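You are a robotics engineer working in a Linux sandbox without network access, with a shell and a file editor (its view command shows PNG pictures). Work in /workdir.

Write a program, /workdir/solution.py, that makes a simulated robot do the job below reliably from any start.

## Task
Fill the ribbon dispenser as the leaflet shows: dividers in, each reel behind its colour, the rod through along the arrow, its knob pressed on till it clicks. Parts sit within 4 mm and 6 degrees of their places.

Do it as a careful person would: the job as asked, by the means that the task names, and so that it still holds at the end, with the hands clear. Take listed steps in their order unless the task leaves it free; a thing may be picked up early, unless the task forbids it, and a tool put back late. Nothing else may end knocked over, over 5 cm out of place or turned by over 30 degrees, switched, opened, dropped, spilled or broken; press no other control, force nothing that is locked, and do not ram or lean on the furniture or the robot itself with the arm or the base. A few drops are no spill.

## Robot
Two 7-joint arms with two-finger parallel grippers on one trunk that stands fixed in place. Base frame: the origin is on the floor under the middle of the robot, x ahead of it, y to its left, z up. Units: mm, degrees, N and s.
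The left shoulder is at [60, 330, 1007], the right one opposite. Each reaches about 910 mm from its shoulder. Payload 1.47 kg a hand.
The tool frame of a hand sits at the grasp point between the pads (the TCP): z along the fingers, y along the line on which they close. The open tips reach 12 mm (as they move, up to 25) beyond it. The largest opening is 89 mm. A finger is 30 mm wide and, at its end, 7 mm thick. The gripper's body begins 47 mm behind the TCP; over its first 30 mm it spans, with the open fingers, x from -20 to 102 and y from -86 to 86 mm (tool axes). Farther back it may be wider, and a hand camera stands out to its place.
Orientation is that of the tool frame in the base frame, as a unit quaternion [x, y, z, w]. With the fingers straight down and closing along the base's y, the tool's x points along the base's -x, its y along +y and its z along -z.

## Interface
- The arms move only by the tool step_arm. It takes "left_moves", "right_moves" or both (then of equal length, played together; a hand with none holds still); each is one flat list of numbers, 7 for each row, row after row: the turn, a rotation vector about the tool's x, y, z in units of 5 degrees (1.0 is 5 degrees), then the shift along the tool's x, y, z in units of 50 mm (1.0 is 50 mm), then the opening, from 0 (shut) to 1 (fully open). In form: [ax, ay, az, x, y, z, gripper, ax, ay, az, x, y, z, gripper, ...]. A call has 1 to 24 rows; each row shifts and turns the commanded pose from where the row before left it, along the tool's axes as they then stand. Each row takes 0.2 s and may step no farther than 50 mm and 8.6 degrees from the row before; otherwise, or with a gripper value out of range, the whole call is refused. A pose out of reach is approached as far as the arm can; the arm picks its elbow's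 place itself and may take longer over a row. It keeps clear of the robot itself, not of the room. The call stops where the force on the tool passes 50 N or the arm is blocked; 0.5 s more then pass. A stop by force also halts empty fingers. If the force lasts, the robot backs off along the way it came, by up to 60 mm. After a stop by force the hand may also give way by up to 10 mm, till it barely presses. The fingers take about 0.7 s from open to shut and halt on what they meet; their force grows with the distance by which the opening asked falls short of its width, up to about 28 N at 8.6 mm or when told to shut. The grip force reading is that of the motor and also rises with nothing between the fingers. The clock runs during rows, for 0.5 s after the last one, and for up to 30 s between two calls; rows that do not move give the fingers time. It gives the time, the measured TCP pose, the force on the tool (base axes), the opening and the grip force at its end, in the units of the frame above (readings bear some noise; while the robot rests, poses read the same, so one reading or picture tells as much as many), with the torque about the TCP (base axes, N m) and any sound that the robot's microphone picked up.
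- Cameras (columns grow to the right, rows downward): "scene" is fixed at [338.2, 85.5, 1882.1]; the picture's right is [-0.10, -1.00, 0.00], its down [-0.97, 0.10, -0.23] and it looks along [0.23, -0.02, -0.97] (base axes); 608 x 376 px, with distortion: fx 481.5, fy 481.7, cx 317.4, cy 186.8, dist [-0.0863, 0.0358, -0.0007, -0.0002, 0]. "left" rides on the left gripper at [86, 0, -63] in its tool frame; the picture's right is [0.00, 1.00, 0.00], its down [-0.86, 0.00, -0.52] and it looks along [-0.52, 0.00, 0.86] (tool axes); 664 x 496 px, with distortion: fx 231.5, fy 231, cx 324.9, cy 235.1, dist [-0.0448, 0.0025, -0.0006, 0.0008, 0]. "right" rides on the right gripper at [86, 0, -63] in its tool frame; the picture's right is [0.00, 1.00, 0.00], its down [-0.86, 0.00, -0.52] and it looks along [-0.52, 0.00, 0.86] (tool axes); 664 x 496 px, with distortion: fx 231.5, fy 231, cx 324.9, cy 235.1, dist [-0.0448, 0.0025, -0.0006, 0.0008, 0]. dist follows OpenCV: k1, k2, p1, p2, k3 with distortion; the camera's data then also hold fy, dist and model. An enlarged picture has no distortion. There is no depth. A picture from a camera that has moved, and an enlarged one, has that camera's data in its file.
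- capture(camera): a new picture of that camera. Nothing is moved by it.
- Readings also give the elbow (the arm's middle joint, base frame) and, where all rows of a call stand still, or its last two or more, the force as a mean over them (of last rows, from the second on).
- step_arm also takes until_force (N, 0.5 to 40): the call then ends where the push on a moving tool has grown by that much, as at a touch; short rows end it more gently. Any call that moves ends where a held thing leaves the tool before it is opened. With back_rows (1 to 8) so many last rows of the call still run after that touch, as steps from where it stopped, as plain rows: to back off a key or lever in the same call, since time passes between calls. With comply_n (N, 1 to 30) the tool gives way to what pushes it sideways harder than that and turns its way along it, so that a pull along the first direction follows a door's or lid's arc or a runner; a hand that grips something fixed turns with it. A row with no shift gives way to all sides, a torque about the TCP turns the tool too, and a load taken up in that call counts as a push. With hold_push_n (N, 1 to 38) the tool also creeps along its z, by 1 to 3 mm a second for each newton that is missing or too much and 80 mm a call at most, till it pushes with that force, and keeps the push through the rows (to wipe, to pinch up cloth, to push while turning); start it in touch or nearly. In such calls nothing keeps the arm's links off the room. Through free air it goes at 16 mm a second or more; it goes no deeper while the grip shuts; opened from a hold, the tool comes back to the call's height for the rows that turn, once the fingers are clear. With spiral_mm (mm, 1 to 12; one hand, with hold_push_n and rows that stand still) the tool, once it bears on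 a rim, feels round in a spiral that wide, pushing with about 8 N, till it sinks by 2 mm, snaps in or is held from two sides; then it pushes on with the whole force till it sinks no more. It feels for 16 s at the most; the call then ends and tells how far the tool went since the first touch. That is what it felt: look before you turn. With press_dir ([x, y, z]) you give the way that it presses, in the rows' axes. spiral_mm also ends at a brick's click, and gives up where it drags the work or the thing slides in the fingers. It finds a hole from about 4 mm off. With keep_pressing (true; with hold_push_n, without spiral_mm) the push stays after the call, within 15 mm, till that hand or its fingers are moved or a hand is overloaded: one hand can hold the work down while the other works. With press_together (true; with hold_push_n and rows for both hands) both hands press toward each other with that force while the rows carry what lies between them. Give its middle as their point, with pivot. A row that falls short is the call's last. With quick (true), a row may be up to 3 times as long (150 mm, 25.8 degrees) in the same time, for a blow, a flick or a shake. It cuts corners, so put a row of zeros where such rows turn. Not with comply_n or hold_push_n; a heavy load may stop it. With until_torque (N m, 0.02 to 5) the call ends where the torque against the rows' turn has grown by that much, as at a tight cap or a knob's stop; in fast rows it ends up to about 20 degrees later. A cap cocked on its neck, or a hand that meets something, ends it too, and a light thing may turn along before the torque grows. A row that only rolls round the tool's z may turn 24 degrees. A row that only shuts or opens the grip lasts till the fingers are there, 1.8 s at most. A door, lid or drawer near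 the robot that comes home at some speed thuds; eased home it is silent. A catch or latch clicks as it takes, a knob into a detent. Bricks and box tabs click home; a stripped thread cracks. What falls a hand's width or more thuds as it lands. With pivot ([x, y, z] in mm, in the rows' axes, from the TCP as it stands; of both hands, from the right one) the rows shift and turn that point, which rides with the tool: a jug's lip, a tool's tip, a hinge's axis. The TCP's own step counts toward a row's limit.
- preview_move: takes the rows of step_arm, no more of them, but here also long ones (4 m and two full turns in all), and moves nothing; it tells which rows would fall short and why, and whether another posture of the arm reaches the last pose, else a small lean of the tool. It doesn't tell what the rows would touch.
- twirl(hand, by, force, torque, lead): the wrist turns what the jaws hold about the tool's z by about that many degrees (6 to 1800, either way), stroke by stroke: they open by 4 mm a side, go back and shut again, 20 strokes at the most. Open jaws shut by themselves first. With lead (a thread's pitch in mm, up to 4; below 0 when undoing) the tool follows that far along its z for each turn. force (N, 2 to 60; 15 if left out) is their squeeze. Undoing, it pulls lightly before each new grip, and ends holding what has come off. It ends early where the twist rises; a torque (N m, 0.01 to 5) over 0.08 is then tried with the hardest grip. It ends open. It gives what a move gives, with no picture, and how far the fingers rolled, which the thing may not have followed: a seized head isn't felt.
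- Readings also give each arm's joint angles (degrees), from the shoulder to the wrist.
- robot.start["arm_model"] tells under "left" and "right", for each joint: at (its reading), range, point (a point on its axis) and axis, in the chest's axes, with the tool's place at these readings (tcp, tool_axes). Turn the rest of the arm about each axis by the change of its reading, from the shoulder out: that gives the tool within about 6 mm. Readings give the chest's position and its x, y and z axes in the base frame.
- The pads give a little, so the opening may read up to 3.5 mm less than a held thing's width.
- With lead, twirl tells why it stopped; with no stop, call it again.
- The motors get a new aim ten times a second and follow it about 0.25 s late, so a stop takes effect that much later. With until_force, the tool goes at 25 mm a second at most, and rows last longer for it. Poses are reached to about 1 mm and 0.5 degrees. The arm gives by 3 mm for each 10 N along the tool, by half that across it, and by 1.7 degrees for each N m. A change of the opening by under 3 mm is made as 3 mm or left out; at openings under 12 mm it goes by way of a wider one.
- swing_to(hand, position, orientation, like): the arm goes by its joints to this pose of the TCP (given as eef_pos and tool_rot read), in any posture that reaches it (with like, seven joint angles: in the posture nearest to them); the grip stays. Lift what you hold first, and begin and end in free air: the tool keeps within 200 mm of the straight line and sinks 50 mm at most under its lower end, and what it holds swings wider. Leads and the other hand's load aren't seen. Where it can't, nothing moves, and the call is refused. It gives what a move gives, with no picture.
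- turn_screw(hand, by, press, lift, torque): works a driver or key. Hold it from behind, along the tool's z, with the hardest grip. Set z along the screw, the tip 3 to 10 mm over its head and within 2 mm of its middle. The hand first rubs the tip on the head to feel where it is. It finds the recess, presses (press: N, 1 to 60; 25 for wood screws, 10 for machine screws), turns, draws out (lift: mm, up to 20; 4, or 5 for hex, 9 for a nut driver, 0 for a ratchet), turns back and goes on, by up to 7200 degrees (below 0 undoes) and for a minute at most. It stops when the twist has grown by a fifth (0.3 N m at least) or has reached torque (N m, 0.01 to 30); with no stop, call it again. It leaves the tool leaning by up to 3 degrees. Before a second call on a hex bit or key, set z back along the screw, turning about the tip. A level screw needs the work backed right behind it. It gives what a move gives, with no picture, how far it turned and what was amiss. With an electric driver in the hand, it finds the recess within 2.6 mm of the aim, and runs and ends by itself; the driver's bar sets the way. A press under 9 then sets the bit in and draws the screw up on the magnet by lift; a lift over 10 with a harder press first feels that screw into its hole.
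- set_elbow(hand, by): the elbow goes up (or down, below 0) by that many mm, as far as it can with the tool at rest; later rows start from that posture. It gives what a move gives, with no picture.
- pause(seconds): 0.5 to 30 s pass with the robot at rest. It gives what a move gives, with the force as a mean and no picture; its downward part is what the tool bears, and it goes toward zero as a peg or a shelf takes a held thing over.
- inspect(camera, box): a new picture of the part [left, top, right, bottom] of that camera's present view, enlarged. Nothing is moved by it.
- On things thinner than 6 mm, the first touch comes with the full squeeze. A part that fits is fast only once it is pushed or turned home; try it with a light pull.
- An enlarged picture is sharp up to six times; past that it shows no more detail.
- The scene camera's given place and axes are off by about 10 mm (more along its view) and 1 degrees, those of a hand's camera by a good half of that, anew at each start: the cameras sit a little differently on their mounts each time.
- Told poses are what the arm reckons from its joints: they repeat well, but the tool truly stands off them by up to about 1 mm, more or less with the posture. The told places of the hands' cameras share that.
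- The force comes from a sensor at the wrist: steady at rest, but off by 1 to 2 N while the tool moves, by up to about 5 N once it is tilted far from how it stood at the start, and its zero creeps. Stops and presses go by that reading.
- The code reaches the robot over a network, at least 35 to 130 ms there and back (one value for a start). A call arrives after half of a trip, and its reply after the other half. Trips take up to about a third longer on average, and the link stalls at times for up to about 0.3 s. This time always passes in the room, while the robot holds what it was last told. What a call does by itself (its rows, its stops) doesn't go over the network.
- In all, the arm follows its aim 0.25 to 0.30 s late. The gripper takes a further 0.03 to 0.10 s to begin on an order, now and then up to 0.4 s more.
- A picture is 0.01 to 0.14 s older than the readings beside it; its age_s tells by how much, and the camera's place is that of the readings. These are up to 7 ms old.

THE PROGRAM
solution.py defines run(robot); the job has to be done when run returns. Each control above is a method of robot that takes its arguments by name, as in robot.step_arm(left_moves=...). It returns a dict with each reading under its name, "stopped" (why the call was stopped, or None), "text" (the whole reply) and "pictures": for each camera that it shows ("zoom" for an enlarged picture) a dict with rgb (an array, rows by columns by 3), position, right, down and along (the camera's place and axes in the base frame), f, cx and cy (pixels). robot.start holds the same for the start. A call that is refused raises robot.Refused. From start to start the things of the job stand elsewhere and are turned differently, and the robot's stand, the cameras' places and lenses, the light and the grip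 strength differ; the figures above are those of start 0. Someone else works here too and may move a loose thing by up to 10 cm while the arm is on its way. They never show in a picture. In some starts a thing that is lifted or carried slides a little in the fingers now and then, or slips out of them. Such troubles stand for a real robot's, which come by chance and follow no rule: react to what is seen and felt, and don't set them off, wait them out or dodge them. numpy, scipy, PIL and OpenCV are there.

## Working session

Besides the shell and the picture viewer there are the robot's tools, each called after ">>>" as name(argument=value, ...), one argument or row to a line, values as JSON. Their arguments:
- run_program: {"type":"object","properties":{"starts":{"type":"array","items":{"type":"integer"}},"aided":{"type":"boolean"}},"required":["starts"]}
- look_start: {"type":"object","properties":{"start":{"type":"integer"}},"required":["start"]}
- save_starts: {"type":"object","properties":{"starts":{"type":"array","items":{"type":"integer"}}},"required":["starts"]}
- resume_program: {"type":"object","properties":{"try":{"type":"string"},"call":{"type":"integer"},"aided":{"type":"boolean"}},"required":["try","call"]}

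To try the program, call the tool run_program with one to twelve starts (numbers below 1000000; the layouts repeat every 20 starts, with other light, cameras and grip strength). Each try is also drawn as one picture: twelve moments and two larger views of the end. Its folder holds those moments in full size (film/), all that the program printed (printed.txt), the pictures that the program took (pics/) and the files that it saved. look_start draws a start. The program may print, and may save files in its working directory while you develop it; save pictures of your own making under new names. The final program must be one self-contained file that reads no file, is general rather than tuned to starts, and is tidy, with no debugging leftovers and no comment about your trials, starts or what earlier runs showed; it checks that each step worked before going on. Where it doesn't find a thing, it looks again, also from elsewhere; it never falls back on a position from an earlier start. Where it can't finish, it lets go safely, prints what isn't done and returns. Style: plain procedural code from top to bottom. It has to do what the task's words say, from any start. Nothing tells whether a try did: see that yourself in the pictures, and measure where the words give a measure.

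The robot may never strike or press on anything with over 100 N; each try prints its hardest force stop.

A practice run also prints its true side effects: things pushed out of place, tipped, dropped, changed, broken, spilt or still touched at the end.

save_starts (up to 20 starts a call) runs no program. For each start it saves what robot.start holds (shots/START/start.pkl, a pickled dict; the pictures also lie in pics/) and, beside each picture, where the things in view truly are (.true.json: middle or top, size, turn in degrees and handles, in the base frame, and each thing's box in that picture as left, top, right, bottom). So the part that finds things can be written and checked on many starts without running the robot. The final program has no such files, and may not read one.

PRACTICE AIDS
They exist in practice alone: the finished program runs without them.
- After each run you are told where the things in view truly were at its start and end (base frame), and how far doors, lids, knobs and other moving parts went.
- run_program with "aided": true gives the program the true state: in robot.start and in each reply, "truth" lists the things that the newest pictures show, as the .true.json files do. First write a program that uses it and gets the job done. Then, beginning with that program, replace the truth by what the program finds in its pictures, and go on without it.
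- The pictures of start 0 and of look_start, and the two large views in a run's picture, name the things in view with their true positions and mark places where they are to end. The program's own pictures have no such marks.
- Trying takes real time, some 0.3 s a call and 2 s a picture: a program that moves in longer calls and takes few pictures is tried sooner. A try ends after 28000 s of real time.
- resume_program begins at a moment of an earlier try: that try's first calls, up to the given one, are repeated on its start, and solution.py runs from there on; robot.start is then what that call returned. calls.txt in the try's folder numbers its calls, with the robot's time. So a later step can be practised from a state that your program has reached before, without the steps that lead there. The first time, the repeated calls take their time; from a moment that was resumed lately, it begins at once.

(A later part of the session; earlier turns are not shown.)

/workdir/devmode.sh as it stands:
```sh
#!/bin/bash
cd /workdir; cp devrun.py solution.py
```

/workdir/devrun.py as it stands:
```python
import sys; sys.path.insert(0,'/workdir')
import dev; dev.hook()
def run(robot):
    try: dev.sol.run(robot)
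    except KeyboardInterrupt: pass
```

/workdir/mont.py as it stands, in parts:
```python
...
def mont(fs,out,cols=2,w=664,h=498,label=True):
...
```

```bash
cd /workdir; cat src/a_base.py src/c_robot.py
```

```text
"""Fill the ribbon dispenser: five dividers, six reels in the label's order, the rod along the arrow, then its knob.

Every part is found by fitting its shape to pictures from the hand cameras, measured again in the fingers, put in by
feel and checked in a new picture. What has slipped or been moved is searched for and taken again.
Poses are 4 x 4 matrices in the base frame, in mm; angles are in degrees.
"""

from functools import lru_cache
from itertools import product

import cv2
import numpy as np
from scipy.ndimage import binary_opening
from scipy.optimize import linear_sum_assignment
from scipy.spatial import ConvexHull
from scipy.spatial.transform import Rotation


# ---------------------------------------------------------------- poses and shapes

def pose(at=(0, 0, 0), turn=(0, 0, 0)):
    """4 x 4 pose from a place (mm) and a rotation vector (degrees)."""
    m = np.eye(4)
    m[:3, :3] = cv2.Rodrigues(np.radians(np.array(turn, float)))[0]
    m[:3, 3] = at
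    return m


def inv(m):
    return np.linalg.inv(m)


def apply(m, points):
    return np.asarray(points, float) @ m[:3, :3].T + m[:3, 3]


def turn_of(m):
    return Rotation.from_matrix(m[:3, :3]).as_rotvec(degrees=True)


def norm(v):
    return float(np.linalg.norm(v))


def unit(v):
    return np.asarray(v, float) / np.maximum(np.linalg.norm(v, axis=-1, keepdims=True), 1e-9)


def wrap(angle):
    return (angle + 180) % 360 - 180


def bearing(v):
    return float(np.degrees(np.arctan2(v[1], v[0])))


def lean_of(axis):
    """The angle between a direction and straight up."""
    return float(np.degrees(np.arccos(np.clip(axis[2], -1, 1))))


def solid(corners, gap):
    """Convex body. Each edge sample is a row: point, direction and the normals of the two faces."""
    corners = np.array(corners, float)
    hull = ConvexHull(corners)
    edges = []
    for i, face in enumerate(hull.simplices):
        for k, j in enumerate(hull.neighbors[i]):
            n1, n2 = hull.equations[i, :3], hull.equations[j, :3]
            if j > i and n1 @ n2 < 0.99999:
                a, b = corners[np.delete(face, k)]
                count = max(1, int(norm(b - a) / gap))
                edges += [[*(a + (b - a) * (t + 0.5) / count), *unit(b - a), *n1, *n2] for t in range(count)]
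    return {"corners": [corners], "planes": [np.unique(hull.equations.round(5), axis=0)], "edges": np.array(edges)}


def prism(x0, x1, outline, gap):
    return solid([(x, y, z) for x in (x0, x1) for y, z in outline], gap)


def block(x0, x1, y0, y1, z0, z1, gap=5):
    return prism(x0, x1, [(y0, z0), (y1, z0), (y1, z1), (y0, z1)], gap)


def lathe(profile, gap):
    """Round body about x from (x, radius) pairs."""
    angles = np.arange(32) * np.pi / 16
    return solid([(x, r * np.cos(a), r * np.sin(a)) for x, r in profile for a in angles], gap)


def rim(x, radius, facing):
    """The edge of a round hole about x."""
    rows = [[x, radius * np.cos(a), radius * np.sin(a), 0, -np.sin(a), np.cos(a), facing, 0, 0,
             0, -np.cos(a), -np.sin(a)] for a in np.arange(16) * np.pi / 8]
    return {"corners": [], "planes": [], "edges": np.array(rows)}


def join(*parts):
    """One shape from several, less the edges where they meet."""
    edges = []
    for part in parts:
        free = np.ones(len(part["edges"]), bool)
        for planes in (p for other in parts if other is not part and part["planes"] for p in other["planes"]):
            free &= (part["edges"][:, :3] @ planes[:, :3].T + planes[:, 3]).max(1) > 0.02
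        edges.append(part["edges"][free])
    return {"corners": [c for part in parts for c in part["corners"]],
            "planes": [p for part in parts for p in part["planes"]], "edges": np.vstack(edges)}


def lowest(shape, at):
    return float(apply(at, np.vstack(shape["corners"]))[:, 2].min())


def overlaps(shape, at, points, margin):
    """How many of the shape's pieces hold any of these points."""
    local = apply(inv(at), points)
    return sum(((local @ planes[:, :3].T + planes[:, 3]).max(1) < margin).any() for planes in shape["planes"])


def blocked(shape, points, eye):
    """Which points the shape hides from the eye, all in the shape's own axes."""
    hidden = np.zeros(len(points), bool)
    for planes in shape["planes"]:
        a = points @ planes[:, :3].T + planes[:, 3] + 0.05
        b = planes[:, :3] @ eye + planes[:, 3] + 0.05
        t = a / np.where(a == b, 1e-9, a - b)
        enter = np.where((a > 0) & (b <= 0), t, 0).max(1)
        leave = np.where((a <= 0) & (b > 0), t, 1).min(1)
        hidden |= (enter < leave) & ~((a > 0) & (b > 0)).any(1)
    return hidden


# ---------------------------------------------------------------- the robot

HANDS = ("left", "right")
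SIDE = {"left": 1, "right": -1}
OTHER = {"left": "right", "right": "left"}
MOUNT = pose((86, 0, -63), (0, -31.17, 0)) @ pose(turn=(0, 0, 90))
TROUBLES = (RuntimeError, ValueError, cv2.error)
STATE = {}


def call(name, **arguments):
    try:
        reply = getattr(STATE["robot"], name)(**arguments)
    except STATE["robot"].Refused as refusal:
        raise RuntimeError(f"{name} was refused: {refusal}") from refusal
    STATE["reading"].update(reply)
    return reply


def reading(hand, what):
    return STATE["reading"][f"{hand}_{what}"]


def tool(hand):
    return pose(reading(hand, "eef_pos"), Rotation.from_quat(reading(hand, "tool_rot")).as_rotvec(degrees=True))


def aimed(at, heading, pitch=0):
    """Tool pose with the fingers down and the camera toward the heading; pitch leans the fingers that way."""
    return pose(at, (0, 0, heading)) @ pose(turn=(180, 0, 0)) @ pose(turn=(0, pitch, 0))


def grasp(tips, heading, pitch, width):
    """The tool pose that has the finger tips at that place once they are shut on that width."""
    return aimed(tips, heading, pitch) @ pose((0, 0, -tip_reach(width)))


def shifted(m, by):
    return pose(by) @ m


def heading_of(m):
    return bearing(m[:3, 1]) + 90


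def from_shoulder(hand, m):
    return m[:3, 3] - (60, SIDE[hand] * 330, 1007)


def twist(hand, m):
    """About how far the last joint stands from the middle of its range."""
    return wrap(heading_of(m) - bearing(from_shoulder(hand, m)))


def stretch(hand, m):
    """How far the arm has to stretch for a tool pose; it ends at about 640."""
    wrist = from_shoulder(hand, m) - 247 * m[:3, 2]
    along = wrist @ m[:3, 2]
    return float(np.hypot(along, norm(wrist - along * m[:3, 2]) - 76))


def chain(hand, angles):
    """The tool pose at these joint angles, and a point on each joint's axis with its direction."""
    start = STATE["robot"].start
    model = start["arm_model"][hand]
    m, end = pose(start["chest position"]), pose(model["tcp"])
    m[:3, :3], end[:3, :3] = np.transpose(start["chest axes"]), np.transpose(model["tool_axes"])
    points, axes = [], []
    for point, axis, change in zip(np.array(model["point"]), unit(model["axis"]), np.subtract(angles, model["at"])):
        points.append(apply(m, point))
        axes.append(m[:3, :3] @ axis)
        m = m @ pose(point, axis * change) @ pose(-point)
    return m @ end, np.array(points), np.array(axes)


def posture(hand, goal):
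    """Joint angles for a tool pose with the elbow up, or None if there are none."""
    side = SIDE[hand]
    angles = np.array([-side * bearing(from_shoulder(hand, goal)), 20, 0, 110, 0, 55, side * twist(hand, goal)])
    for _ in range(25):
        m, points, axes = chain(hand, angles)
        miss = np.r_[goal[:3, 3] - m[:3, 3], 4 * turn_of(goal @ inv(m))]
        rate = np.vstack([np.radians(np.cross(axes, m[:3, 3] - points)).T, 4 * axes.T])
        pull = np.array([0, 0, 0.05, 0, 0.005, 0, 0])
        step = np.linalg.solve(rate.T @ rate + np.diag(pull + 0.02), rate.T @ miss - pull * angles)
        angles = angles + step / max(1, abs(step).max() / 20)
    low, high = np.transpose(STATE["robot"].start["arm_model"][hand]["range"])
    return angles if norm(miss) < 3 and (angles > low + 5).all() and (angles < high - 5).all() else None


def aim(hand):
    """The pose that the arm was last told, from which its next rows count."""
    return STATE["aim"][hand]


def note_aim(hand, told):
    """Keep track of the told pose, drawn toward the reading so that errors don't add up. True if the arm got there."""
    off = inv(told) @ tool(hand)
    there = norm(off[:3, 3]) < 3 and norm(turn_of(off)) < 1.5
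    STATE["aim"][hand] = told @ pose(off[:3, 3] / 2, turn_of(off) / 2) if there else tool(hand)
    return there


def route(hand, start, heading, goals, step):
    """The poses along straight lines through the goals, turning from that heading the way that the wrist allows."""
    way = [start]
    for goal in goals:
        start, end = way[-1], bearing(from_shoulder(hand, goal)) + twist(hand, goal)
        lean = pose(turn=(0, 0, -heading)) @ start
        change = turn_of(inv(lean) @ pose(turn=(0, 0, -end)) @ goal)
        count = int(np.ceil(max(norm((goal - start)[:3, 3]) / step, (abs(end - heading) + norm(change)) / 8, 1)))
        for share in np.arange(1, count + 1) / count:
            way.append(pose(turn=(0, 0, heading + (end - heading) * share)) @ lean @ pose(turn=change * share))
            way[-1][:3, 3] = (start + (goal - start) * share)[:3, 3]
        heading = end
    return way


def move(hand, *goals, opening=None, step=45, rest=2, **options):
    """Go through the goals and stand still for some rows. True if the hand got to the last goal."""
    if opening is not None:
        STATE["opening"][hand] = float(np.clip(opening / 89, 0, 1))
    middle = bearing(from_shoulder(hand, aim(hand))) + SIDE[hand] * reading(hand, "joint angles")[6]
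    way = route(hand, aim(hand), middle + wrap(heading_of(aim(hand)) - middle), goals, step)
    way += way[-1:] * rest
    for first in range(0, len(way) - 1, 24):
        part = way[first:first + 25]
        rows = [inv(a) @ b for a, b in zip(part, part[1:])]
        flat = [float(v) for row in rows for v in (*turn_of(row) / 5, *row[:3, 3] / 50, STATE["opening"][hand])]
        reply = call("step_arm", **{f"{hand}_moves": flat}, **options)
        STATE["heard"] += reply["text"]
        if reply["stopped"]:
            fine = [shifted(a, (b - a)[:3, 3] * t) for a, b in zip(part, part[1:]) for t in np.linspace(0, 1, 30)]
            note_aim(hand, min(fine, key=lambda m: norm((m - tool(hand))[:3, 3])))
            return False
        if not note_aim(hand, part[-1]) and norm((part[-1] - tool(hand))[:3, 3]) > 10:
            return False
    return norm((way[-1] - tool(hand))[:3, 3]) < 3


def go(hand, *goals, **options):
    """A move that has to get there."""
    if not move(hand, *goals, **options):
        raise RuntimeError(f"the {hand} hand was stopped, or lost what it held")


def jaws(hand, opening):
    move(hand, opening=opening, rest=3)
    return reading(hand, "gripper_width")


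def above(m):
    """The same tool pose at a height where nothing stands."""
    return shifted(m, (0, 0, max(0, STATE["table"] + 165 - m[2, 3])))


def reaches(hand, goal):
    """Whether the arm gets to this tool pose and to above it, with its wrist bent and clear of the trunk."""
    x, y, _ = apply(goal, (0, 0, -247))
    if not 175 < stretch(hand, goal) < 630 or (x < 250 and SIDE[hand] * y < 150):
        return False
    return all(angles is not None and angles[5] > 5 for angles in (posture(hand, m) for m in (goal, above(goal))))


def failures(m):
    """How often something went wrong at about this tool pose."""
    return sum(norm((m - old)[:3, 3]) < 15 and norm(turn_of(inv(old) @ m)) < 25 for old in STATE["failed"])


def setbacks(m):
    """How often, up to four times, something went wrong near this place."""
    return min(sum(norm((old - m)[:3, 3]) < 60 for old in STATE["failed"]), 4)


def crossing(hand, start, goal):
    """The poses by which the arm gets across, turning on the way, after it or before. It must not run out of reach,
    swing against the wall or straighten its wrist."""
    heading = bearing(from_shoulder(hand, start)) + twist(hand, start)
    for goals in ([goal], [shifted(start, (goal - start)[:3, 3]), goal], [shifted(goal, (start - goal)[:3, 3]), goal]):
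        way = route(hand, start, heading, goals, 60)
        if all(170 < stretch(hand, m) < 633 and apply(m, outposts(60))[:, 1].max() < STATE["wall"] for m in way):
            bends = [90 if angles is None else angles[5] for angles in (posture(hand, m) for m in (*way[::2], goal))]
            if min(bends) > min(13, bends[0] - 2, bends[-1] - 2):
                return way
    return []


def swing(hand, goal):
    """Go by the joints to a pose in free air, ending with the elbow up."""
    call("swing_to", hand=hand, position=goal[:3, 3].tolist(), like=posture(hand, goal).tolist(),
         orientation=Rotation.from_matrix(goal[:3, :3]).as_quat().tolist())
    if not note_aim(hand, goal):
        raise RuntimeError(f"the {hand} arm was stopped on its way")


def travel(hand, goal, opening=None):
    """With an empty hand: go up to where nothing stands, across by the joints, and down to the goal."""
    start, end = above(aim(hand)), above(goal)
    angles = posture(hand, end)
    if angles is None or posture(hand, goal) is None:
        raise RuntimeError(f"the {hand} arm does not reach {goal[:3, 3].round()}")
    if norm((goal - aim(hand))[:3, 3]) < 2 and norm(turn_of(inv(goal) @ aim(hand))) < 1:
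        return None if opening in (None, 89 * STATE["opening"][hand]) else jaws(hand, opening)
    STATE["failed"].append(goal)
    if start[2, 3] > aim(hand)[2, 3] + 3:
        move(hand, start, rest=0)
    if norm((end - start)[:3, 3]) > 60 or abs(angles - reading(hand, "joint angles")).max() > 25:
        swing(hand, end)
    go(hand, end, goal, opening=opening, step=35)
    STATE["failed"].pop()


def park(hand):
    travel(hand, aimed((430, STATE["workplace"][1, 3] / 2 + SIDE[hand] * 460, 1000), 0, 10))


def viewpoint(target, heading, slope, distance, upward=5):
    """The tool pose from which the camera sees the target along that heading, sloping so far from straight down.
    It keeps far enough for the fingers to clear what stands on the table."""
    m, sight = aimed((0, 0, 0), heading, slope + upward), aimed((0, 0, 0), heading, slope)[:3, 2]
    distance = max(distance, (target[2] - STATE["table"] - 192) / sight[2])
    return shifted(m, target - distance * sight - apply(m, MOUNT[:3, 3]))


def look(hand, shape=None, at=None, margin=15, box=(0, 0, 664, 496)):
    """A picture from the hand's camera, enlarged on a shape if one is given."""
    now = tool(hand)
    camera = now @ STATE["mount"][hand]
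    if shape is not None:
        lens = STATE["robot"].start["pictures"][hand]
        points = apply(inv(camera) @ at, np.vstack(shape["corners"]))
        flat = points[:, :2] / np.maximum(points[:, 2:], 20)
        flat *= np.maximum(1 - 0.04 * (flat ** 2).sum(1, keepdims=True), 0.8)
        flat = flat * lens["f"] + (lens["cx"], lens["cy"])
        spare = margin * lens["f"] / max(points[:, 2].mean(), 20)
        low, high = np.clip(flat.min(0) - spare, 0, (664, 496)), np.clip(flat.max(0) + spare, 0, (664, 496))
        half = np.clip(max((high - low) / (4, 3)), 28, 165) * np.array([2, 1.5])
        middle = np.clip((low + high) / 2, half, (664, 496) - half)
        box = (*middle - half, *middle + half)
    picture = call("inspect", camera=hand, box=[int(v) for v in box])["pictures"]["zoom"]
    rgb = picture["rgb"].astype(np.float32) / STATE["white"][hand]
    view = {"rgb": cv2.GaussianBlur(rgb, (0, 0), 0.8), "tints": {}, "size": np.array(rgb.shape[1::-1]),
            "hsv": cv2.cvtColor(cv2.GaussianBlur(rgb, (0, 0), 1.2) / 255, cv2.COLOR_RGB2HSV),
            "f": picture["f"], "centre": np.array([picture["cx"], picture["cy"]]), "camera": camera,
            "hidden by": [(bulk(reading(h, "gripper_width")), tool(h)) for h in HANDS]}
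    return {**view, "over frame": silhouette(view, FRAME, STATE["frame"], 0, view["size"]) > 0}


def calibrate(hand):
    """Find how the camera sits on the hand from the fingers in its pictures, and its colour cast from the green mat."""
    for place in ((540, 230, 980), (500, 130, 1020), (520, 350, 1020)):
        travel(hand, aimed(np.array(place) * (1, SIDE[hand], 1), 0, 35))
        view = look(hand)
        hue, saturation, _ = cv2.split(view["hsv"])
        green = view["rgb"][(abs(hue - 145) < 50) & (abs(saturation - 0.32) < 0.18)]
        if len(green) < 5000:
            continue
        cast = np.median(green, axis=0) / MAT
        STATE["white"][hand] *= cast / cast.mean()
        sights = []
        for opening, box in ((89, (130, 215, 530, 495)), (45, (190, 240, 470, 450)), (13, (130, 215, 530, 495)),
                             (13, (220, 250, 440, 415))):
            width = jaws(hand, opening)
            sights.append(({**look(hand, box=box), "camera": MOUNT, "hidden by": []}, gripper(width)))
        at, _ = fit(sights[:3], np.eye(4), (6, 6, 6, 0, 0, 0), "finger", (8, 6, 4, 3, 2))
        at, share = fit(sights, at, (4, 4, 4, 0.7, 0.7, 0.7), "finger", (3, 2, 1.2, 1.2, 0.6, 0.4, 0.3, 0.2, 0.2, 0.2))
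        if share > 0.6 and norm(turn_of(at)) < 2.3:
            STATE["mount"][hand] = inv(at) @ MOUNT
            return
    raise RuntimeError(f"the {hand} camera does not show its fingers and the mat clearly")
```

```bash
cd /workdir; cat src/e_hand.py src/a_model.py
```

```text
# ---------------------------------------------------------------- taking, carrying and putting down

def snags(m, opening, heights):
    """How many points of the hand would be among things of these heights; the table, leaflet and wall count most."""
    points = apply(m, outposts(opening))
    x, y, z = (points - (0, 0, STATE["table"])).T
    fixed = (z < -2) | (y > STATE["wall"]) | (x > STATE["back"] + 10 + z / 4)
    return 100 * fixed.sum() + ((z < heights[cells(points)] - 2) & (x > STATE["front"] + 20)).sum()


def spun(part, at):
    """The poses about its own axis in which a part looks the same as at this one."""
    if part["kind"] == "divider":
        return [at]
    level = at @ pose(turn=(-np.degrees(np.arctan2(at[2, 1], at[2, 2])), 0, 0))
    return [level @ pose(turn=(spin, 0, 0)) for spin in range(0, 360, 20)]


def strikes(m, width):
    """How often the hand would meet the frame, or what sits in it, in shutting on that width at this pose."""
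    tips = np.vstack([apply(m, outposts(width + spare)) for spare in (1, 7, 13)])
    hand = bulk(round(width) + 13, True)
    return sum(overlaps(shape, at, tips, 0.3) + overlaps(hand, m, apply(at, shape["edges"][:, :3]), -1.5)
               for shape, at in assembly()) if over_frame(tips, 30).any() else 0


def cost_of(hand, m, width, heights):
    """How awkward a tool pose is for taking something: what the hand may meet, its lean, and earlier failures."""
    lean = lean_of(-m[:3, 2])
    if max(stretch(hand, m), stretch(hand, shifted(m, (0, 0, 70)))) > 630 or abs(m[2, 1]) > 0.7 or lean > 66:
        return 1000
    failed = failures(m) + failures(shifted(m, (0, 0, 65)))
    fixed, loose = divmod(snags(m, width + 14, heights), 100)
    cost = 100 * fixed + min(loose * (0.7 + 1.3 * (lean > 25) + 3 * setbacks(m)), 60) + lean ** 2 / 150 + 20 * failed
    return cost + 60 * min(strikes(m, width), 2)


def working_grips(part, at):
    """The grips with which a part can go straight into the frame; a reel in there is gripped amid its bay."""
    seat = STATE["frame"] @ part["seat"]
    x, y, _ = apply(inv(STATE["frame"]), at[:3, 3])
    between = part["kind"] == "reel" and abs(x) < HALF and abs(y) < 8 and abs(at[2, 0]) < 0.1
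    aside = STATE["frame"][:3, 0] * (min(BAYS, key=lambda bay: abs(bay - x)) - x) * between
    ways = spun(part, at) + ([] if part["entry"] else spun(part, at @ ABOUT))
    return [(norm(turn_of(inv(seat) @ m)) / 20, part["hand"], m, inv(m) @ shifted(m @ part["grip"], aside),
             part["width"], None) for m in ways if m[2, 2] > 0.8]


def aloft(part, at):
    """The same pose clear of the things on the table; a divider is gripped so deep that it may come to hang lower."""
    clear = 90 if part["kind"] == "divider" else 72
    return shifted(at, (0, 0, max(0, STATE["table"] + clear - lowest(part["shape"], at))))


def free_spot(hand, part, held, rest, start):
    """A pose on the bare mat, tilted like rest, to which this hand can bring the part, and where its own hand can
    take it again, upright or so as to stand it up."""
    heights = np.where(over_frame(GRID, 8), 66, cv2.dilate(STATE["heights"], np.ones((3, 3), np.uint8)) * 1.1)
    space = cv2.distanceTransform(np.uint8((heights < 1) & ~in_line(30)), cv2.DIST_L2, 3)[::4, ::4] * CELL
    spots, space = GRID[::4, ::4][space > part["across"] / 2 + 12], space[space > part["across"] / 2 + 12]
    rest = shifted(rest, (0, 0, STATE["table"] - lowest(part["shape"], rest)))
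    first = heading_of(start @ inv(held)) - heading_of(rest @ inv(held))
    turns = [pose(turn=(0, 0, first + yaw)) @ rest for yaw in sorted(range(-180, 180, 30), key=abs)]
    far = np.maximum(np.linalg.norm(spots - (60, SIDE[part["hand"]] * 330), axis=1) - 560, 0)
    far += np.maximum(spots[:, 1] - STATE["wall"] + 180, 0)
    order = np.argsort(np.linalg.norm(spots - start[:2, 3], axis=1) - 4 * np.minimum(space, 70) + 2 * far)
    for (x, y), turn in product(spots[order[:250]], turns):
        at = shifted(turn, (x, y, 0))
        later = at @ part["grip"] if at[2, 2] > 0.9 else aimed(at[:3, 3] + (0, 0, 24), bearing(-at[:3, 2]), 35)
        holds = ((hand, at @ inv(held)), (part["hand"], later))
        if all(max(stretch(h, m), stretch(h, shifted(m, (0, 0, 70)))) < 622 for h, m in holds):
            if all(not snags(m, part["across"] + 14, heights) and reaches(h, m) for h, m in holds):
                if crossing(hand, *(aloft(part, end) @ inv(held) for end in (start, at))):
                    return at
    return None


def off_ground(part, at, grip, width, clear):
    """The grip, raised as far as it takes for the finger tips to be that much above the part's lowest point."""
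    tips = apply(at @ grip, [(x, y * width / 2, tip_reach(width)) for x in (-14, 14) for y in (-1, 1)])
    return inv(at) @ shifted(at @ grip, (0, 0, max(0, lowest(part["shape"], at) + clear - tips[:, 2].min())))


def passing_grips(part, at):
    """The grips with which a part can be stood on the mat, or else be laid there in a handier way."""
    grips = [(15, m, part["grip"], part["width"], pose()) for m in spun(part, at) if m[2, 2] > 0.8 and part["rests"]]
    on_mat = lowest(part["shape"], at) < STATE["table"] + 3 and not over_frame(at[:3, 3], 25)
    for m, (middle, width, depth), flip in product(spun(part, at), part["pinches"], (pose(), ABOUT)):
        for pitch in range(0, 360, 15) if abs((m @ middle)[2, 1]) < 0.7 else ():
            grip = middle @ flip @ grasp((0, 0, 0), 0, pitch, width) @ pose((0, 0, depth))
            for rest in (pose(turn=turn) for turn in part["rests"]):
                lean = lean_of(-(rest @ grip)[:3, 2])
                if max(lean, lean_of(-(m @ grip)[:3, 2])) < 66 and abs((rest @ grip)[2, 1]) < 0.1:
                    cost = 20 + lean ** 2 / 300 + (rest[2, 2] < 0.9) * (35 + 40 * on_mat)
                    grips.append((cost, m, off_ground(part, rest, off_ground(part, m, grip, width, -0.4), width, 1),
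                                  width, rest))
    return [(cost + 3 * (hand != part["hand"]), hand, *way) for cost, *way in grips for hand in HANDS]


def rough_grips(part, at):
    """Grips from straight above across any bit of the part, for when no other fits; shutting may turn or shove it."""
    points, grips = apply(at, part["shape"]["edges"][:, :3]), []
    levels = np.arange(points[:, 2].min() + 0.5, points[:, 2].max() - 2, 5) if part["rests"] else ()
    for heading, aside, z in product(range(0, 360, 15), (0, -10, 10, -20, 20), levels):
        m = aimed((*at[:2, 3], z), heading) @ pose((aside, 0, 0))
        local = apply(inv(m), points)
        local = local[(abs(local[:, 0]) < 15) & (local[:, 2] < -1.5)]
        if len(local) > 15 and np.ptp(local[:, 1]) < 76:
            first, last = (local[k * local[:, 1] > (k * local[:, 1]).max() - 1].mean(0) for k in (-1, 1))
            width, skew = np.ptp(local[:, 1]), 1 - unit(last - first)[1]
            grip = inv(at) @ m @ pose((0, (first + last)[1] / 2, -tip_reach(width)))
            cost = 70 - 15 * setbacks(at) + 150 * skew + norm(apply(m, (first + last) / 2) - at[:3, 3])
            grips += [(cost, hand, at, grip, width, pose(turn=turn_of(at))) for hand in HANDS]
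    return grips


def nudge(at):
    """Press the shut fingers on a divider that lies in the frame, and drag it toward the middle."""
    x = apply(inv(STATE["frame"]), at[:3, 3])[0]
    start = STATE["frame"] @ grasp((np.clip(x, 25 - HALF, HALF - 25), 0, -26), 90, 0, 0)
    hand = min(HANDS, key=lambda h: stretch(h, start))
    park(OTHER[hand])
    travel(hand, shifted(start, (0, 0, 55)), 0)
    move(hand, start, step=8, until_force=3)
    move(hand, shifted(aim(hand), -20 * np.sign(x) * STATE["frame"][:3, 0]), step=2, hold_push_n=3)
    move(hand, shifted(aim(hand), (0, 0, 70)), step=15, rest=0)
    overview(hand)


def make_room(part, at):
    """For a divider that has fallen into the frame: stand the nearest seated one on the mat, or else nudge it."""
    seats = [(norm((STATE["frame"] @ other["seat"] - at)[:2, 3]), name) for name, other in STATE["seated"].items()
             if other["kind"] == "divider"]
    if not seats or min(seats)[0] > 100:
        part["nudges"] += 1
        return nudge(at)
    other = STATE["seated"].pop(min(seats)[1])
    other["home"], seat = False, STATE["frame"] @ other["seat"]
    pick(other, seat, passing_grips(other, seat))
    overview("left")


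def pick(part, at, grips):
    """Take the part by the best of these grips, and set it on the mat unless that is its working grip.
    For a divider in the frame that only awkward grips fit, make room instead."""
    known = (np.linalg.norm(GRID - at[:2, 3], axis=2) < part["across"] / 2 + 4) | over_frame(GRID, 0)
    heights = np.where(known, 0, STATE["heights"])
    grips = sorted(((cost + cost_of(hand, m @ grip, width, heights), hand, m, grip, width, rest)
                    for cost, hand, m, grip, width, rest in grips), key=lambda g: g[0])
    no_room = []
    for cost, hand, m, grip, width, rest in grips:
        if part["kind"] == "divider" and over_frame(at[:3, 3], -10) and cost > 65 + 30 * part["nudges"]:
            return make_room(part, at)
        way = None if rest is None else (hand, width, *(rest @ grip)[2, :3].round(1))
        if cost > 180 or way in no_room or not reaches(hand, m @ grip):
            continue
        spot = None if rest is None else free_spot(hand, part, inv(grip), rest, m)
        if rest is None or spot is not None:
            park(OTHER[hand])
            take(hand, part, m, grip, width, exact=rest is None)
            return None if spot is None else put_down(hand, spot)
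        no_room.append(way)
    raise RuntimeError(f"the {part['name']} lies where no hand can take it")


def take(hand, part, at, grip, width, exact):
    """Look at the part from close by, go down beside it by feel, shut the fingers and check what they hold.
    Where they shut on a little more than its width, they have its cradle too, and take it higher up."""
    opening, closing = width + (24 if width < 10 else 13), (at @ grip)[:3, 1]
    up = unit((0, 0, 1) - closing * closing[2])
    travel(hand, shifted(at @ grip, 65 * up), min(opening + 20, 89))
    STATE["failed"].append(at @ grip)
    idle = reading(hand, "ft_force")[2]
    at, share = review(look(hand, part["shape"], at, 20), part, at)
    if share < (0.45 if exact else 0.35):
        raise RuntimeError(f"the {part['name']} is not where it was")
    goal = at @ grip
    go(hand, shifted(goal, 40 * up), opening=opening, rest=1)
    move(hand, goal, step=8, until_force=4)
    if tool(hand)[2, 3] - goal[2, 3] > 3.5:
        x, y, z = apply(inv(tool(hand)) @ at, part["shape"]["edges"][:, :3]).T
        between = y[(abs(x) < 15) & (z < tip_reach(width) - 3)]
        if exact or not len(between) or np.ptp(between) < width - 2:
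            raise RuntimeError(f"the fingers met something beside the {part['name']}")
        move(hand, shifted(aim(hand), up * (0.5 + max(tip_reach(width) - tip_reach(opening), 0))), rest=1)
    if 0.5 < jaws(hand, 0) - width < 3.5:
        jaws(hand, opening)
        move(hand, shifted(aim(hand), 2 * up))
        jaws(hand, 0)
    if reading(hand, "gripper_width") < 2.5 or (exact and not -2.5 < reading(hand, "gripper_width") - width < 1.2):
        raise RuntimeError(f"the fingers did not shut on the {part['name']}")
    held = inv(tool(hand)) @ at
    held[:3, :3], held[1, 3] = inv(grip)[:3, :3], inv(grip)[1, 3]
    STATE["held"][hand], part["taken"] = (part, held), True
    STATE["failed"].pop()
    lift(hand, idle)


def fetch(part):
    """End with the part in its own hand, in the grip that it needs."""
    for _ in range(5):
        at = find(part)
        at = face_hole(part, at) if part["kind"] == "knob" else at
        pick(part, at, working_grips(part, at) + passing_grips(part, at) + rough_grips(part, at))
        if part["hand"] in STATE["held"]:
            return
    raise RuntimeError(f"the {part['name']} does not lie so that it can be put in")


def steer(hand, *poses, **options):
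    """Move the held part through these poses. True if it got there."""
    part, held = STATE["held"][hand]
    width = reading(hand, "gripper_width")
    there = move(hand, *(at @ inv(held) for at in poses), **options)
    part["near"] = (tool(hand) @ held)[:2, 3]
    if reading(hand, "gripper_width") < max(width - 2.5, 2) and jaws(hand, 0) < 2:
        del STATE["held"][hand]
        raise RuntimeError(f"the {part['name']} slipped out")
    return there


def carry(hand, at):
    """Bring the held part to above this pose, slowly. What is threaded is first drawn back along the rod's line.
    In a long turn the elbow drifts sideways, so it is set up again on the way."""
    part, held = STATE["held"][hand]
    seat = STATE["frame"] @ part["seat"]
    x, y, z = apply(inv(seat), (aim(hand) @ held)[:3, 3])
    if part["entry"] and abs(y) < 12 and abs(z) < 30 and -0.5 < x / part["entry"] < 1:
        steer(hand, shifted(aim(hand) @ held, seat[:3, 0] * (part["entry"] - x)), step=8)
    way = crossing(hand, *(aloft(part, m) @ inv(held) for m in (aim(hand) @ held, at)))
    if not way:
        raise RuntimeError(f"the {hand} arm has no way to bring the {part['name']} there")
    for first in range(0, len(way), 9):
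        if first and abs(reading(hand, "joint angles")[2]) > 6 and posture(hand, aim(hand)) is not None:
            swing(hand, aim(hand))
        leg = way[first:first + 9]
        steer(hand, *(m @ held for m in leg), step=16)
        if norm((leg[-1] - tool(hand))[:3, 3]) > 8:
            raise RuntimeError(f"the {part['name']} did not get to its place")


def lift(hand, idle):
    """Lift what was just taken. The parts weigh little: if the hand bears more, it sets everything back."""
    (part, held), taken = STATE["held"][hand], aim(hand)
    carry(hand, taken @ held)
    if idle - reading(hand, "ft_force")[2] > 1.5:
        steer(hand, taken @ held, step=8, until_force=5)
        release(hand)
        STATE["failed"].append(taken)
        raise RuntimeError(f"something heavy came up with the {part['name']}")


def regard(hand, views=(), needed=True):
    """Measure how the part sits in the fingers now: it may have slid between the pads, and a long one turned."""
    part, held = STATE["held"][hand]
    now, closing = tool(hand), abs(held[1, :3])
    if part["kind"] != "divider" or not views:
        views = [*views, look(hand, part["shape"], now @ held, 12)]
    down = now[:3, :3].T @ (0, 0, -1)
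    turns = {"rod": (0, -2.5, 2.5, -5, 5, -7.5, 7.5, -10, 10), "divider": (0, -10, 10)}.get(part["kind"], (0,))
    tries = [now @ pose(down * slide + (0, 0, 12), (0, turn, 0)) @ pose((0, 0, -12)) @ held
             for slide in (0, 4) for turn in turns]
    freedom = (*3.2 - 3 * closing, *0.25 + 4 * closing * (len(turns) > 1))
    sights = [(view, part["shape"]) for view in views]
    at, share = best_fit(sights, tries, freedom, part["colour"], assembly(part["name"]))
    if share > 0.35:
        STATE["held"][hand] = (part, inv(now) @ at)
    elif needed:
        raise RuntimeError(f"the {part['name']} does not sit in the fingers as it should")


def release(hand, spare=12):
    STATE["held"].pop(hand, None)
    jaws(hand, min(reading(hand, "gripper_width") + spare, 89))
    move(hand, shifted(aim(hand), (0, 0, 70)), step=15, rest=0)


def put_down(hand, spot):
    """Lower the held part on to the spot by feel, and let go."""
    carry(hand, spot)
    if STATE["held"][hand][0]["kind"] != "divider" or reading(hand, "gripper_width") > 10:
        regard(hand, needed=False)
    if steer(hand, shifted(spot, (0, 0, 20)), step=10, until_force=4, rest=0):
        steer(hand, shifted(spot, (0, 0, -3)), step=3, until_force=2.5)
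    release(hand)


def let_go(trouble=None):
    """Put down whatever is held, free the fingers and take the hands away."""
    if trouble:
        print(f"Trouble: {trouble}.")
    for hand in sorted(HANDS, key=lambda h: h in STATE["held"]):
        if hand in STATE["held"] and STATE["held"][hand][0].get("rests"):
            part, held = STATE["held"][hand]
            at = aim(hand) @ held
            rest = max((pose(turn=turn) for turn in part["rests"]), key=lambda m: m[2, :3] @ at[2, :3])
            spot = free_spot(hand, part, held, rest, at)
            try:
                if spot is not None:
                    put_down(hand, spot)
            except TROUBLES as trouble:
                print(f"Trouble: {trouble}.")
        if hand in STATE["held"]:
            move(hand, shifted(aim(hand), (0, 0, STATE["table"] - aim(hand)[2, 3])), step=5, until_force=3)
        if aim(hand)[2, 3] < STATE["table"] + 160:
            release(hand)
        park(hand)


def gripper(opening):
    """The fingers as the hand's camera sees them, and the edge of the gripper's body where their links lie behind."""
    z = tip_reach(opening)
    parts = []
    for side in (-1, 1):
        y = side * opening / 2
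        pad = [(k * x, y + side * t, z - back) for t in (0.05, 2) for k in (-1, 1)
               for x, back in ((14.6, 1.8), (12.8, 0), (14.6, 35.5), (12.8, 37.3))]
        back = join(block(-16, 16, y + side * 2, y + side * 7, z - 39, z - 1.4, 1.5),
                    block(-7.8, 7.8, y + side * 7, y + side * 14, z - 39, z - 10.2, 1.5))
        back["edges"] = back["edges"][back["edges"][:, 2] > z - 27]
        parts += [solid(pad, 1.5), back]
    body = np.array([[24.45, y, -46.5, 0, 1, 0, 0, 0, -1, -1, 0, 0] for y in np.arange(-22, 22.1, 0.8)])
    return join(*parts, {"corners": [], "planes": [], "edges": body[abs(body[:, 1]) > opening / 4 + 7]})


@lru_cache
def bulk(opening, camera=False):
    """The room that a hand takes, with a little to spare."""
    z = tip_reach(opening)
    parts = [block(-38, 26, -55, 55, -260, -45, 999)] + [block(26, 105, -28, 28, -88, -44, 999)] * camera
    for side in (-1, 1):
        y = side * opening / 2
        parts += [block(-16.8, 16.8, y - side * 0.3, y + side * 8, z - 42, z + 0.8, 999),
                  solid([(x, y + side * t, z - 9.5) for x in (-9, 9) for t in (2, 15)]
                        + [(x, side * t, -46) for x in (-19, 19) for t in (2 + opening / 5, 66 + opening / 4)], 999)]
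    return {"planes": [planes for part in parts for planes in part["planes"]]}


def outposts(opening):
    """The points of a hand that would meet something first: finger tips, links, body, camera and wrist."""
    z, y = tip_reach(opening), opening / 2
    half = [(x, y + t, z) for x in (-15, -7.5, 0, 7.5, 15) for t in (1, 7)] + [(x, y + 14, z - 11) for x in (-9, 9)]
    half += [(x, 64 + y / 2, -47) for x in (-20, 20)]
    half += [(-38, y, z) for y in (10, 30, 50) for z in (-90, -115, -140)]
    half += [(102, 25, -47), (102, 25, -85), (-50, 50, -250)]
    return np.array(half + [(x, -y, z) for x, y, z in half])


def tip_reach(opening):
    """How far the finger tips stand beyond the TCP; the fingers swing on 55 mm links."""
    return float(np.sqrt(55 ** 2 - (opening / 2 - 9) ** 2) - 30.95)


# The parts. Each has its origin on the rod's line, x along that line and z up.
AXIS = 36
HALF = 120
SLOTS = (-76, -38, 0, 38, 76)
BAYS = (-95, -57, -19, 19, 57, 95)
ROD_LENGTH = 254.5
FRAME = join(
    block(-120, 120, -37, 37, -36, -26, 6),
    *[prism(k * 112, k * 120, [(-37, -26), (37, -26), (37, 6), (21, 20), (-21, 20), (-37, 6)], 4) for k in (-1, 1)],
    *[block(-112, 112, k * 32, k * 37, -26, -10.5, 6) for k in (-1, 1)],
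    *[block(max(x - 16.5, -112), x + 16.5 + (x > 90) / 2, k * 27.5, k * 32, -26, -11, 4)
      for x in BAYS for k in (-1, 1)],
    *[rim(k * x, 4.5, k * facing) for x, facing in ((112, -1), (120, 1)) for k in (-1, 1)])
DIVIDER = join(prism(-2, 2, [(-28.7, -26), (28.7, -26), (30.9, -23.8), (30.9, 6), (15, 20), (-15, 20), (-30.9, 6),
                             (-30.9, -23.8)], 1.3), rim(-2, 5.5, -1), rim(2, 5.5, 1))
RACK = block(-8, 8, -33, 33, -27, -8)
REEL = join(lathe([(-10, 26), (-9, 26)], 2), lathe([(-9, 23.5), (9, 23.5)], 2), lathe([(9, 26), (10, 26)], 2),
            *[rim(k * 10, r, k) for k in (-1, 1) for r in (9, 14)])
ROD = join(lathe([(-18, 9), (-16, 11), (-1, 11), (0, 10)], 1.5),
           lathe([(0, 4), (ROD_LENGTH - 5.5, 4), (ROD_LENGTH, 1.8)], 3))
KNOB = join(lathe([(-9.5, 10), (-8.5, 11), (7.5, 11), (9.5, 9)], 1.2), rim(-9.5, 4.9, -1))

# Colours as hue, the doubt in it, and the least and the most saturation.
COLOURS = {"mat": (149, 23, 0.15, 0.46), "wood": (36, 8.5, 0.2, 0.68), "brown": (20.5, 7, 0.18, 0.8),
           "timber": (29, 15, 0.18, 0.68), "red": (-3, 11, 0.42, 1.2), "orange": (25, 10, 0.57, 1.2),
           "yellow": (52, 13, 0.48, 1.2), "green": (131, 12, 0.33, 1.2), "blue": (219, 16, 0.32, 1.2),
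           "purple": (270, 20, 0.26, 1.2)}
MAT = np.float32([0.69, 1, 0.871])
RIBBONS = ("red", "orange", "yellow", "green", "blue", "purple")
ABOUT = pose(turn=(0, 0, 180))
```

```bash
cd /workdir; ls runs/039_start225/pics | grep png | head -30; head -30 runs/039_start225/calls.txt; cat mont.py
```

```text
000_left.png
000_right.png
000_scene.png
006_zoom.png
009_zoom.png
013_zoom.png
019_zoom.png
022_zoom.png
026_zoom.png
032_zoom.png
035_zoom.png
039_zoom.png
045_zoom.png
048_zoom.png
052_zoom.png
058_zoom.png
061_zoom.png
065_zoom.png
071_zoom.png
074_zoom.png
078_zoom.png
1 3.1 s swing_to
2 4.5 s step_arm
3 8.9 s swing_to
4 10.3 s step_arm
5 10.4 s inspect
6 11.6 s swing_to
7 13.0 s step_arm
8 13.1 s inspect
9 15.1 s swing_to
10 16.5 s step_arm
11 16.6 s inspect
12 18.1 s swing_to
13 19.5 s step_arm
14 21.4 s swing_to
15 22.8 s step_arm
16 22.9 s inspect
17 24.1 s swing_to
18 25.7 s step_arm
19 25.7 s inspect
20 27.6 s swing_to
21 29.1 s step_arm
22 29.1 s inspect
23 30.6 s swing_to
24 32.0 s step_arm
25 33.9 s swing_to
26 35.3 s step_arm
27 35.4 s inspect
28 36.6 s swing_to
29 38.0 s step_arm
30 38.0 s inspect
import sys,cv2,numpy as np,glob
def mont(fs,out,cols=2,w=664,h=498,label=True):
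    ims=[]
    for f in fs:
        a=cv2.imread(f) if isinstance(f,str) else f
        s=min(w/a.shape[1],h/a.shape[0]); b=np.zeros((h,w,3),np.uint8)
        a=cv2.resize(a,None,fx=s,fy=s,interpolation=cv2.INTER_AREA if s<1 else cv2.INTER_CUBIC)[:h,:w]; b[:a.shape[0],:a.shape[1]]=a
        if label and isinstance(f,str): cv2.putText(b,f.split('/')[-1][:-4],(4,14),0,.5,(0,255,255),1)
        ims.append(b)
    while len(ims)%cols: ims.append(np.zeros_like(ims[0]))
    cv2.imwrite(out,np.vstack([np.hstack(ims[i:i+cols]) for i in range(0,len(ims),cols)]))
if __name__=='__main__':
    run=glob.glob('/workdir/runs/%03d_*'%int(sys.argv[1]))[0]
    out=sys.argv[2]; cols=int(sys.argv[3])
    fs=[sorted(glob.glob(run+'/pics/%03d_*.png'%int(n)))[0] for n in sys.argv[4:]]
    w=min(664,1400//cols)
    mont(fs,out,cols,w,w*3//4)
```

```bash
cd /workdir; python - <<'E'
from mont import *
p='runs/039_start225/pics/'
mont([p+x+'.png' for x in('006_zoom','009_zoom','013_zoom','000_left','000_right','000_scene')],'my/m.png',3,440,330)
for n in ('006_zoom','009_zoom','013_zoom','000_right'):
    a=cv2.imread(p+n+'.png')[...,::-1].astype(np.float32)
    hsv=cv2.cvtColor(cv2.GaussianBlur(a,(0,0),1.2)/255,cv2.COLOR_RGB2HSV)
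    H,_,_=np.histogram2d(hsv[...,0].ravel(),hsv[...,1].ravel(),[np.arange(60,241,10),np.arange(0,.7,.05)])
    i=np.unravel_index(H.argmax(),H.shape); print(n,60+10*i[0],.05*i[1],H.max(), ((abs(hsv[...,0]-145)<50)&(abs(hsv[...,1]-.32)<.18)).sum())
E
```

```text
006_zoom 90 0.30000000000000004 55017.0 1078
009_zoom 90 0.30000000000000004 47068.0 904
013_zoom 90 0.30000000000000004 45414.0 1090
000_right 130 0.25 27814.0 67675
```

View /workdir/my/m.png

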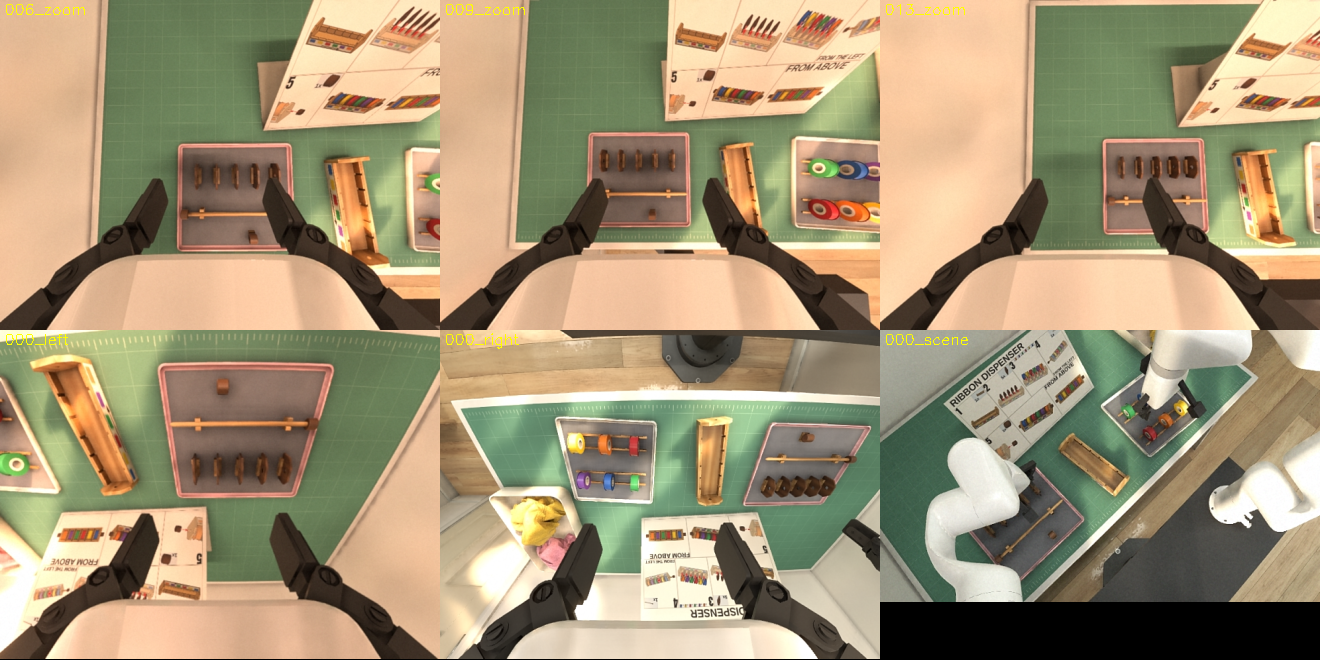

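>>> save_starts(
  starts=[1000,1001,1002,1003,1004,1005,1006,1007,1008,1009,1010,1011,1012,1013,1014,1015,1016,1017,1018,1019],
)

```text
shots/1000: start.pkl, pics/000_scene.true.json, pics/000_right.true.json, pics/000_left.true.json
shots/1001: start.pkl, pics/000_scene.true.json, pics/000_right.true.json, pics/000_left.true.json
shots/1002: start.pkl, pics/000_scene.true.json, pics/000_right.true.json, pics/000_left.true.json
shots/1003: start.pkl, pics/000_scene.true.json, pics/000_right.true.json, pics/000_left.true.json
shots/1004: start.pkl, pics/000_scene.true.json, pics/000_right.true.json, pics/000_left.true.json
shots/1005: start.pkl, pics/000_scene.true.json, pics/000_right.true.json, pics/000_left.true.json
shots/1006: start.pkl, pics/000_scene.true.json, pics/000_right.true.json, pics/000_left.true.json
shots/1007: start.pkl, pics/000_scene.true.json, pics/000_right.true.json, pics/000_left.true.json
shots/1008: start.pkl, pics/000_scene.true.json, pics/000_right.true.json, pics/000_left.true.json
shots/1009: start.pkl, pics/000_scene.true.json, pics/000_right.true.json, pics/000_left.true.json
shots/1010: start.pkl, pics/000_scene.true.json, pics/000_right.true.json, pics/000_left.true.json
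shots/1011: start.pkl, pics/000_scene.true.json, pics/000_right.true.json, pics/000_left.true.json
shots/1012: start.pkl, pics/000_scene.true.json, pics/000_right.true.json, pics/000_left.true.json
shots/1013: start.pkl, pics/000_scene.true.json, pics/000_right.true.json, pics/000_left.true.json
shots/1014: start.pkl, pics/000_scene.true.json, pics/000_right.true.json, pics/000_left.true.json
shots/1015: start.pkl, pics/000_scene.true.json, pics/000_right.true.json, pics/000_left.true.json
shots/1016: start.pkl, pics/000_scene.true.json, pics/000_right.true.json, pics/000_left.true.json
shots/1017: start.pkl, pics/000_scene.true.json, pics/000_right.true.json, pics/000_left.true.json
shots/1018: start.pkl, pics/000_scene.true.json, pics/000_right.true.json, pics/000_left.true.json
shots/1019: start.pkl, pics/000_scene.true.json, pics/000_right.true.json, pics/000_left.true.json
```

```bash
cd /workdir; ./devmode.sh; echo '{"stop":"insert_reel"}' > inject.json
```

```text
(no output)
```

>>> run_program(
  starts=[229],
  aided=true,
)

```text
start 229: the program ran to its end; ended at 410 s after 259 calls; force stops 0; side effects: none; picture: runs/041_start229/film.png
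truly, at the start (base frame, mm): dispenser frame middle [488.0, -119.0, 768.0], turned -76.0 degrees; ribbon divider middle [539.0, 276.0, 768.0], turned -91.0 degrees; ribbon divider middle [538.0, 228.0, 768.0], turned -91.0 degrees; ribbon divider middle [537.0, 180.0, 768.0], turned -91.0 degrees; ribbon divider middle [536.0, 132.0, 768.0], turned -91.0 degrees; ribbon divider middle [535.0, 84.0, 768.0], turned -91.0 degrees; blue satin reel middle [508.0, -399.0, 771.0], turned -178.0 degrees; yellow satin reel middle [400.0, -477.0, 771.0], turned -178.0 degrees; red satin reel middle [396.0, -327.0, 771.0], turned -178.0 degrees; green satin reel middle [506.0, -324.0, 771.0], turned -178.0 degrees; purple satin reel middle [510.0, -474.0, 771.0], turned -178.0 degrees; orange satin reel middle [398.0, -402.0, 771.0], turned -178.0 degrees; ribbon rod middle [444.0, 181.0, 763.0], turned -1.0 degrees; rod end knob middle [384.0, 143.0, 762.0], turned -83.0 degrees; pink parts tray middle [485.0, 181.0, 752.0], turned -91.0 degrees; white reel tray middle [468.0, -400.0, 746.0], turned -88.0 degrees
truly, at the end (base frame, mm): dispenser frame middle [496.0, -122.0, 768.0], turned -90.0 degrees; ribbon divider middle [496.0, -45.0, 773.0], turned -90.0 degrees; ribbon divider middle [496.0, -84.0, 773.0], turned -90.0 degrees; ribbon divider middle [496.0, -122.0, 773.0], turned -90.0 degrees; ribbon divider middle [496.0, -197.0, 773.0], turned -90.0 degrees; ribbon divider middle [496.0, -159.0, 773.0], turned -90.0 degrees; blue satin reel middle [508.0, -399.0, 771.0], turned -178.0 degrees; yellow satin reel middle [400.0, -477.0, 771.0], turned -178.0 degrees; red satin reel middle [396.0, -327.0, 771.0], turned -178.0 degrees; green satin reel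 middle [506.0, -324.0, 771.0], turned -178.0 degrees; purple satin reel middle [510.0, -474.0, 771.0], turned -178.0 degrees; orange satin reel middle [398.0, -402.0, 771.0], turned -178.0 degrees; ribbon rod middle [444.0, 181.0, 763.0], turned -1.0 degrees; rod end knob middle [384.0, 143.0, 762.0], turned -86.0 degrees; pink parts tray middle [485.0, 181.0, 752.0], turned -91.0 degrees; white reel tray middle [468.0, -400.0, 746.0], turned -88.0 degrees
(dev stop)
```

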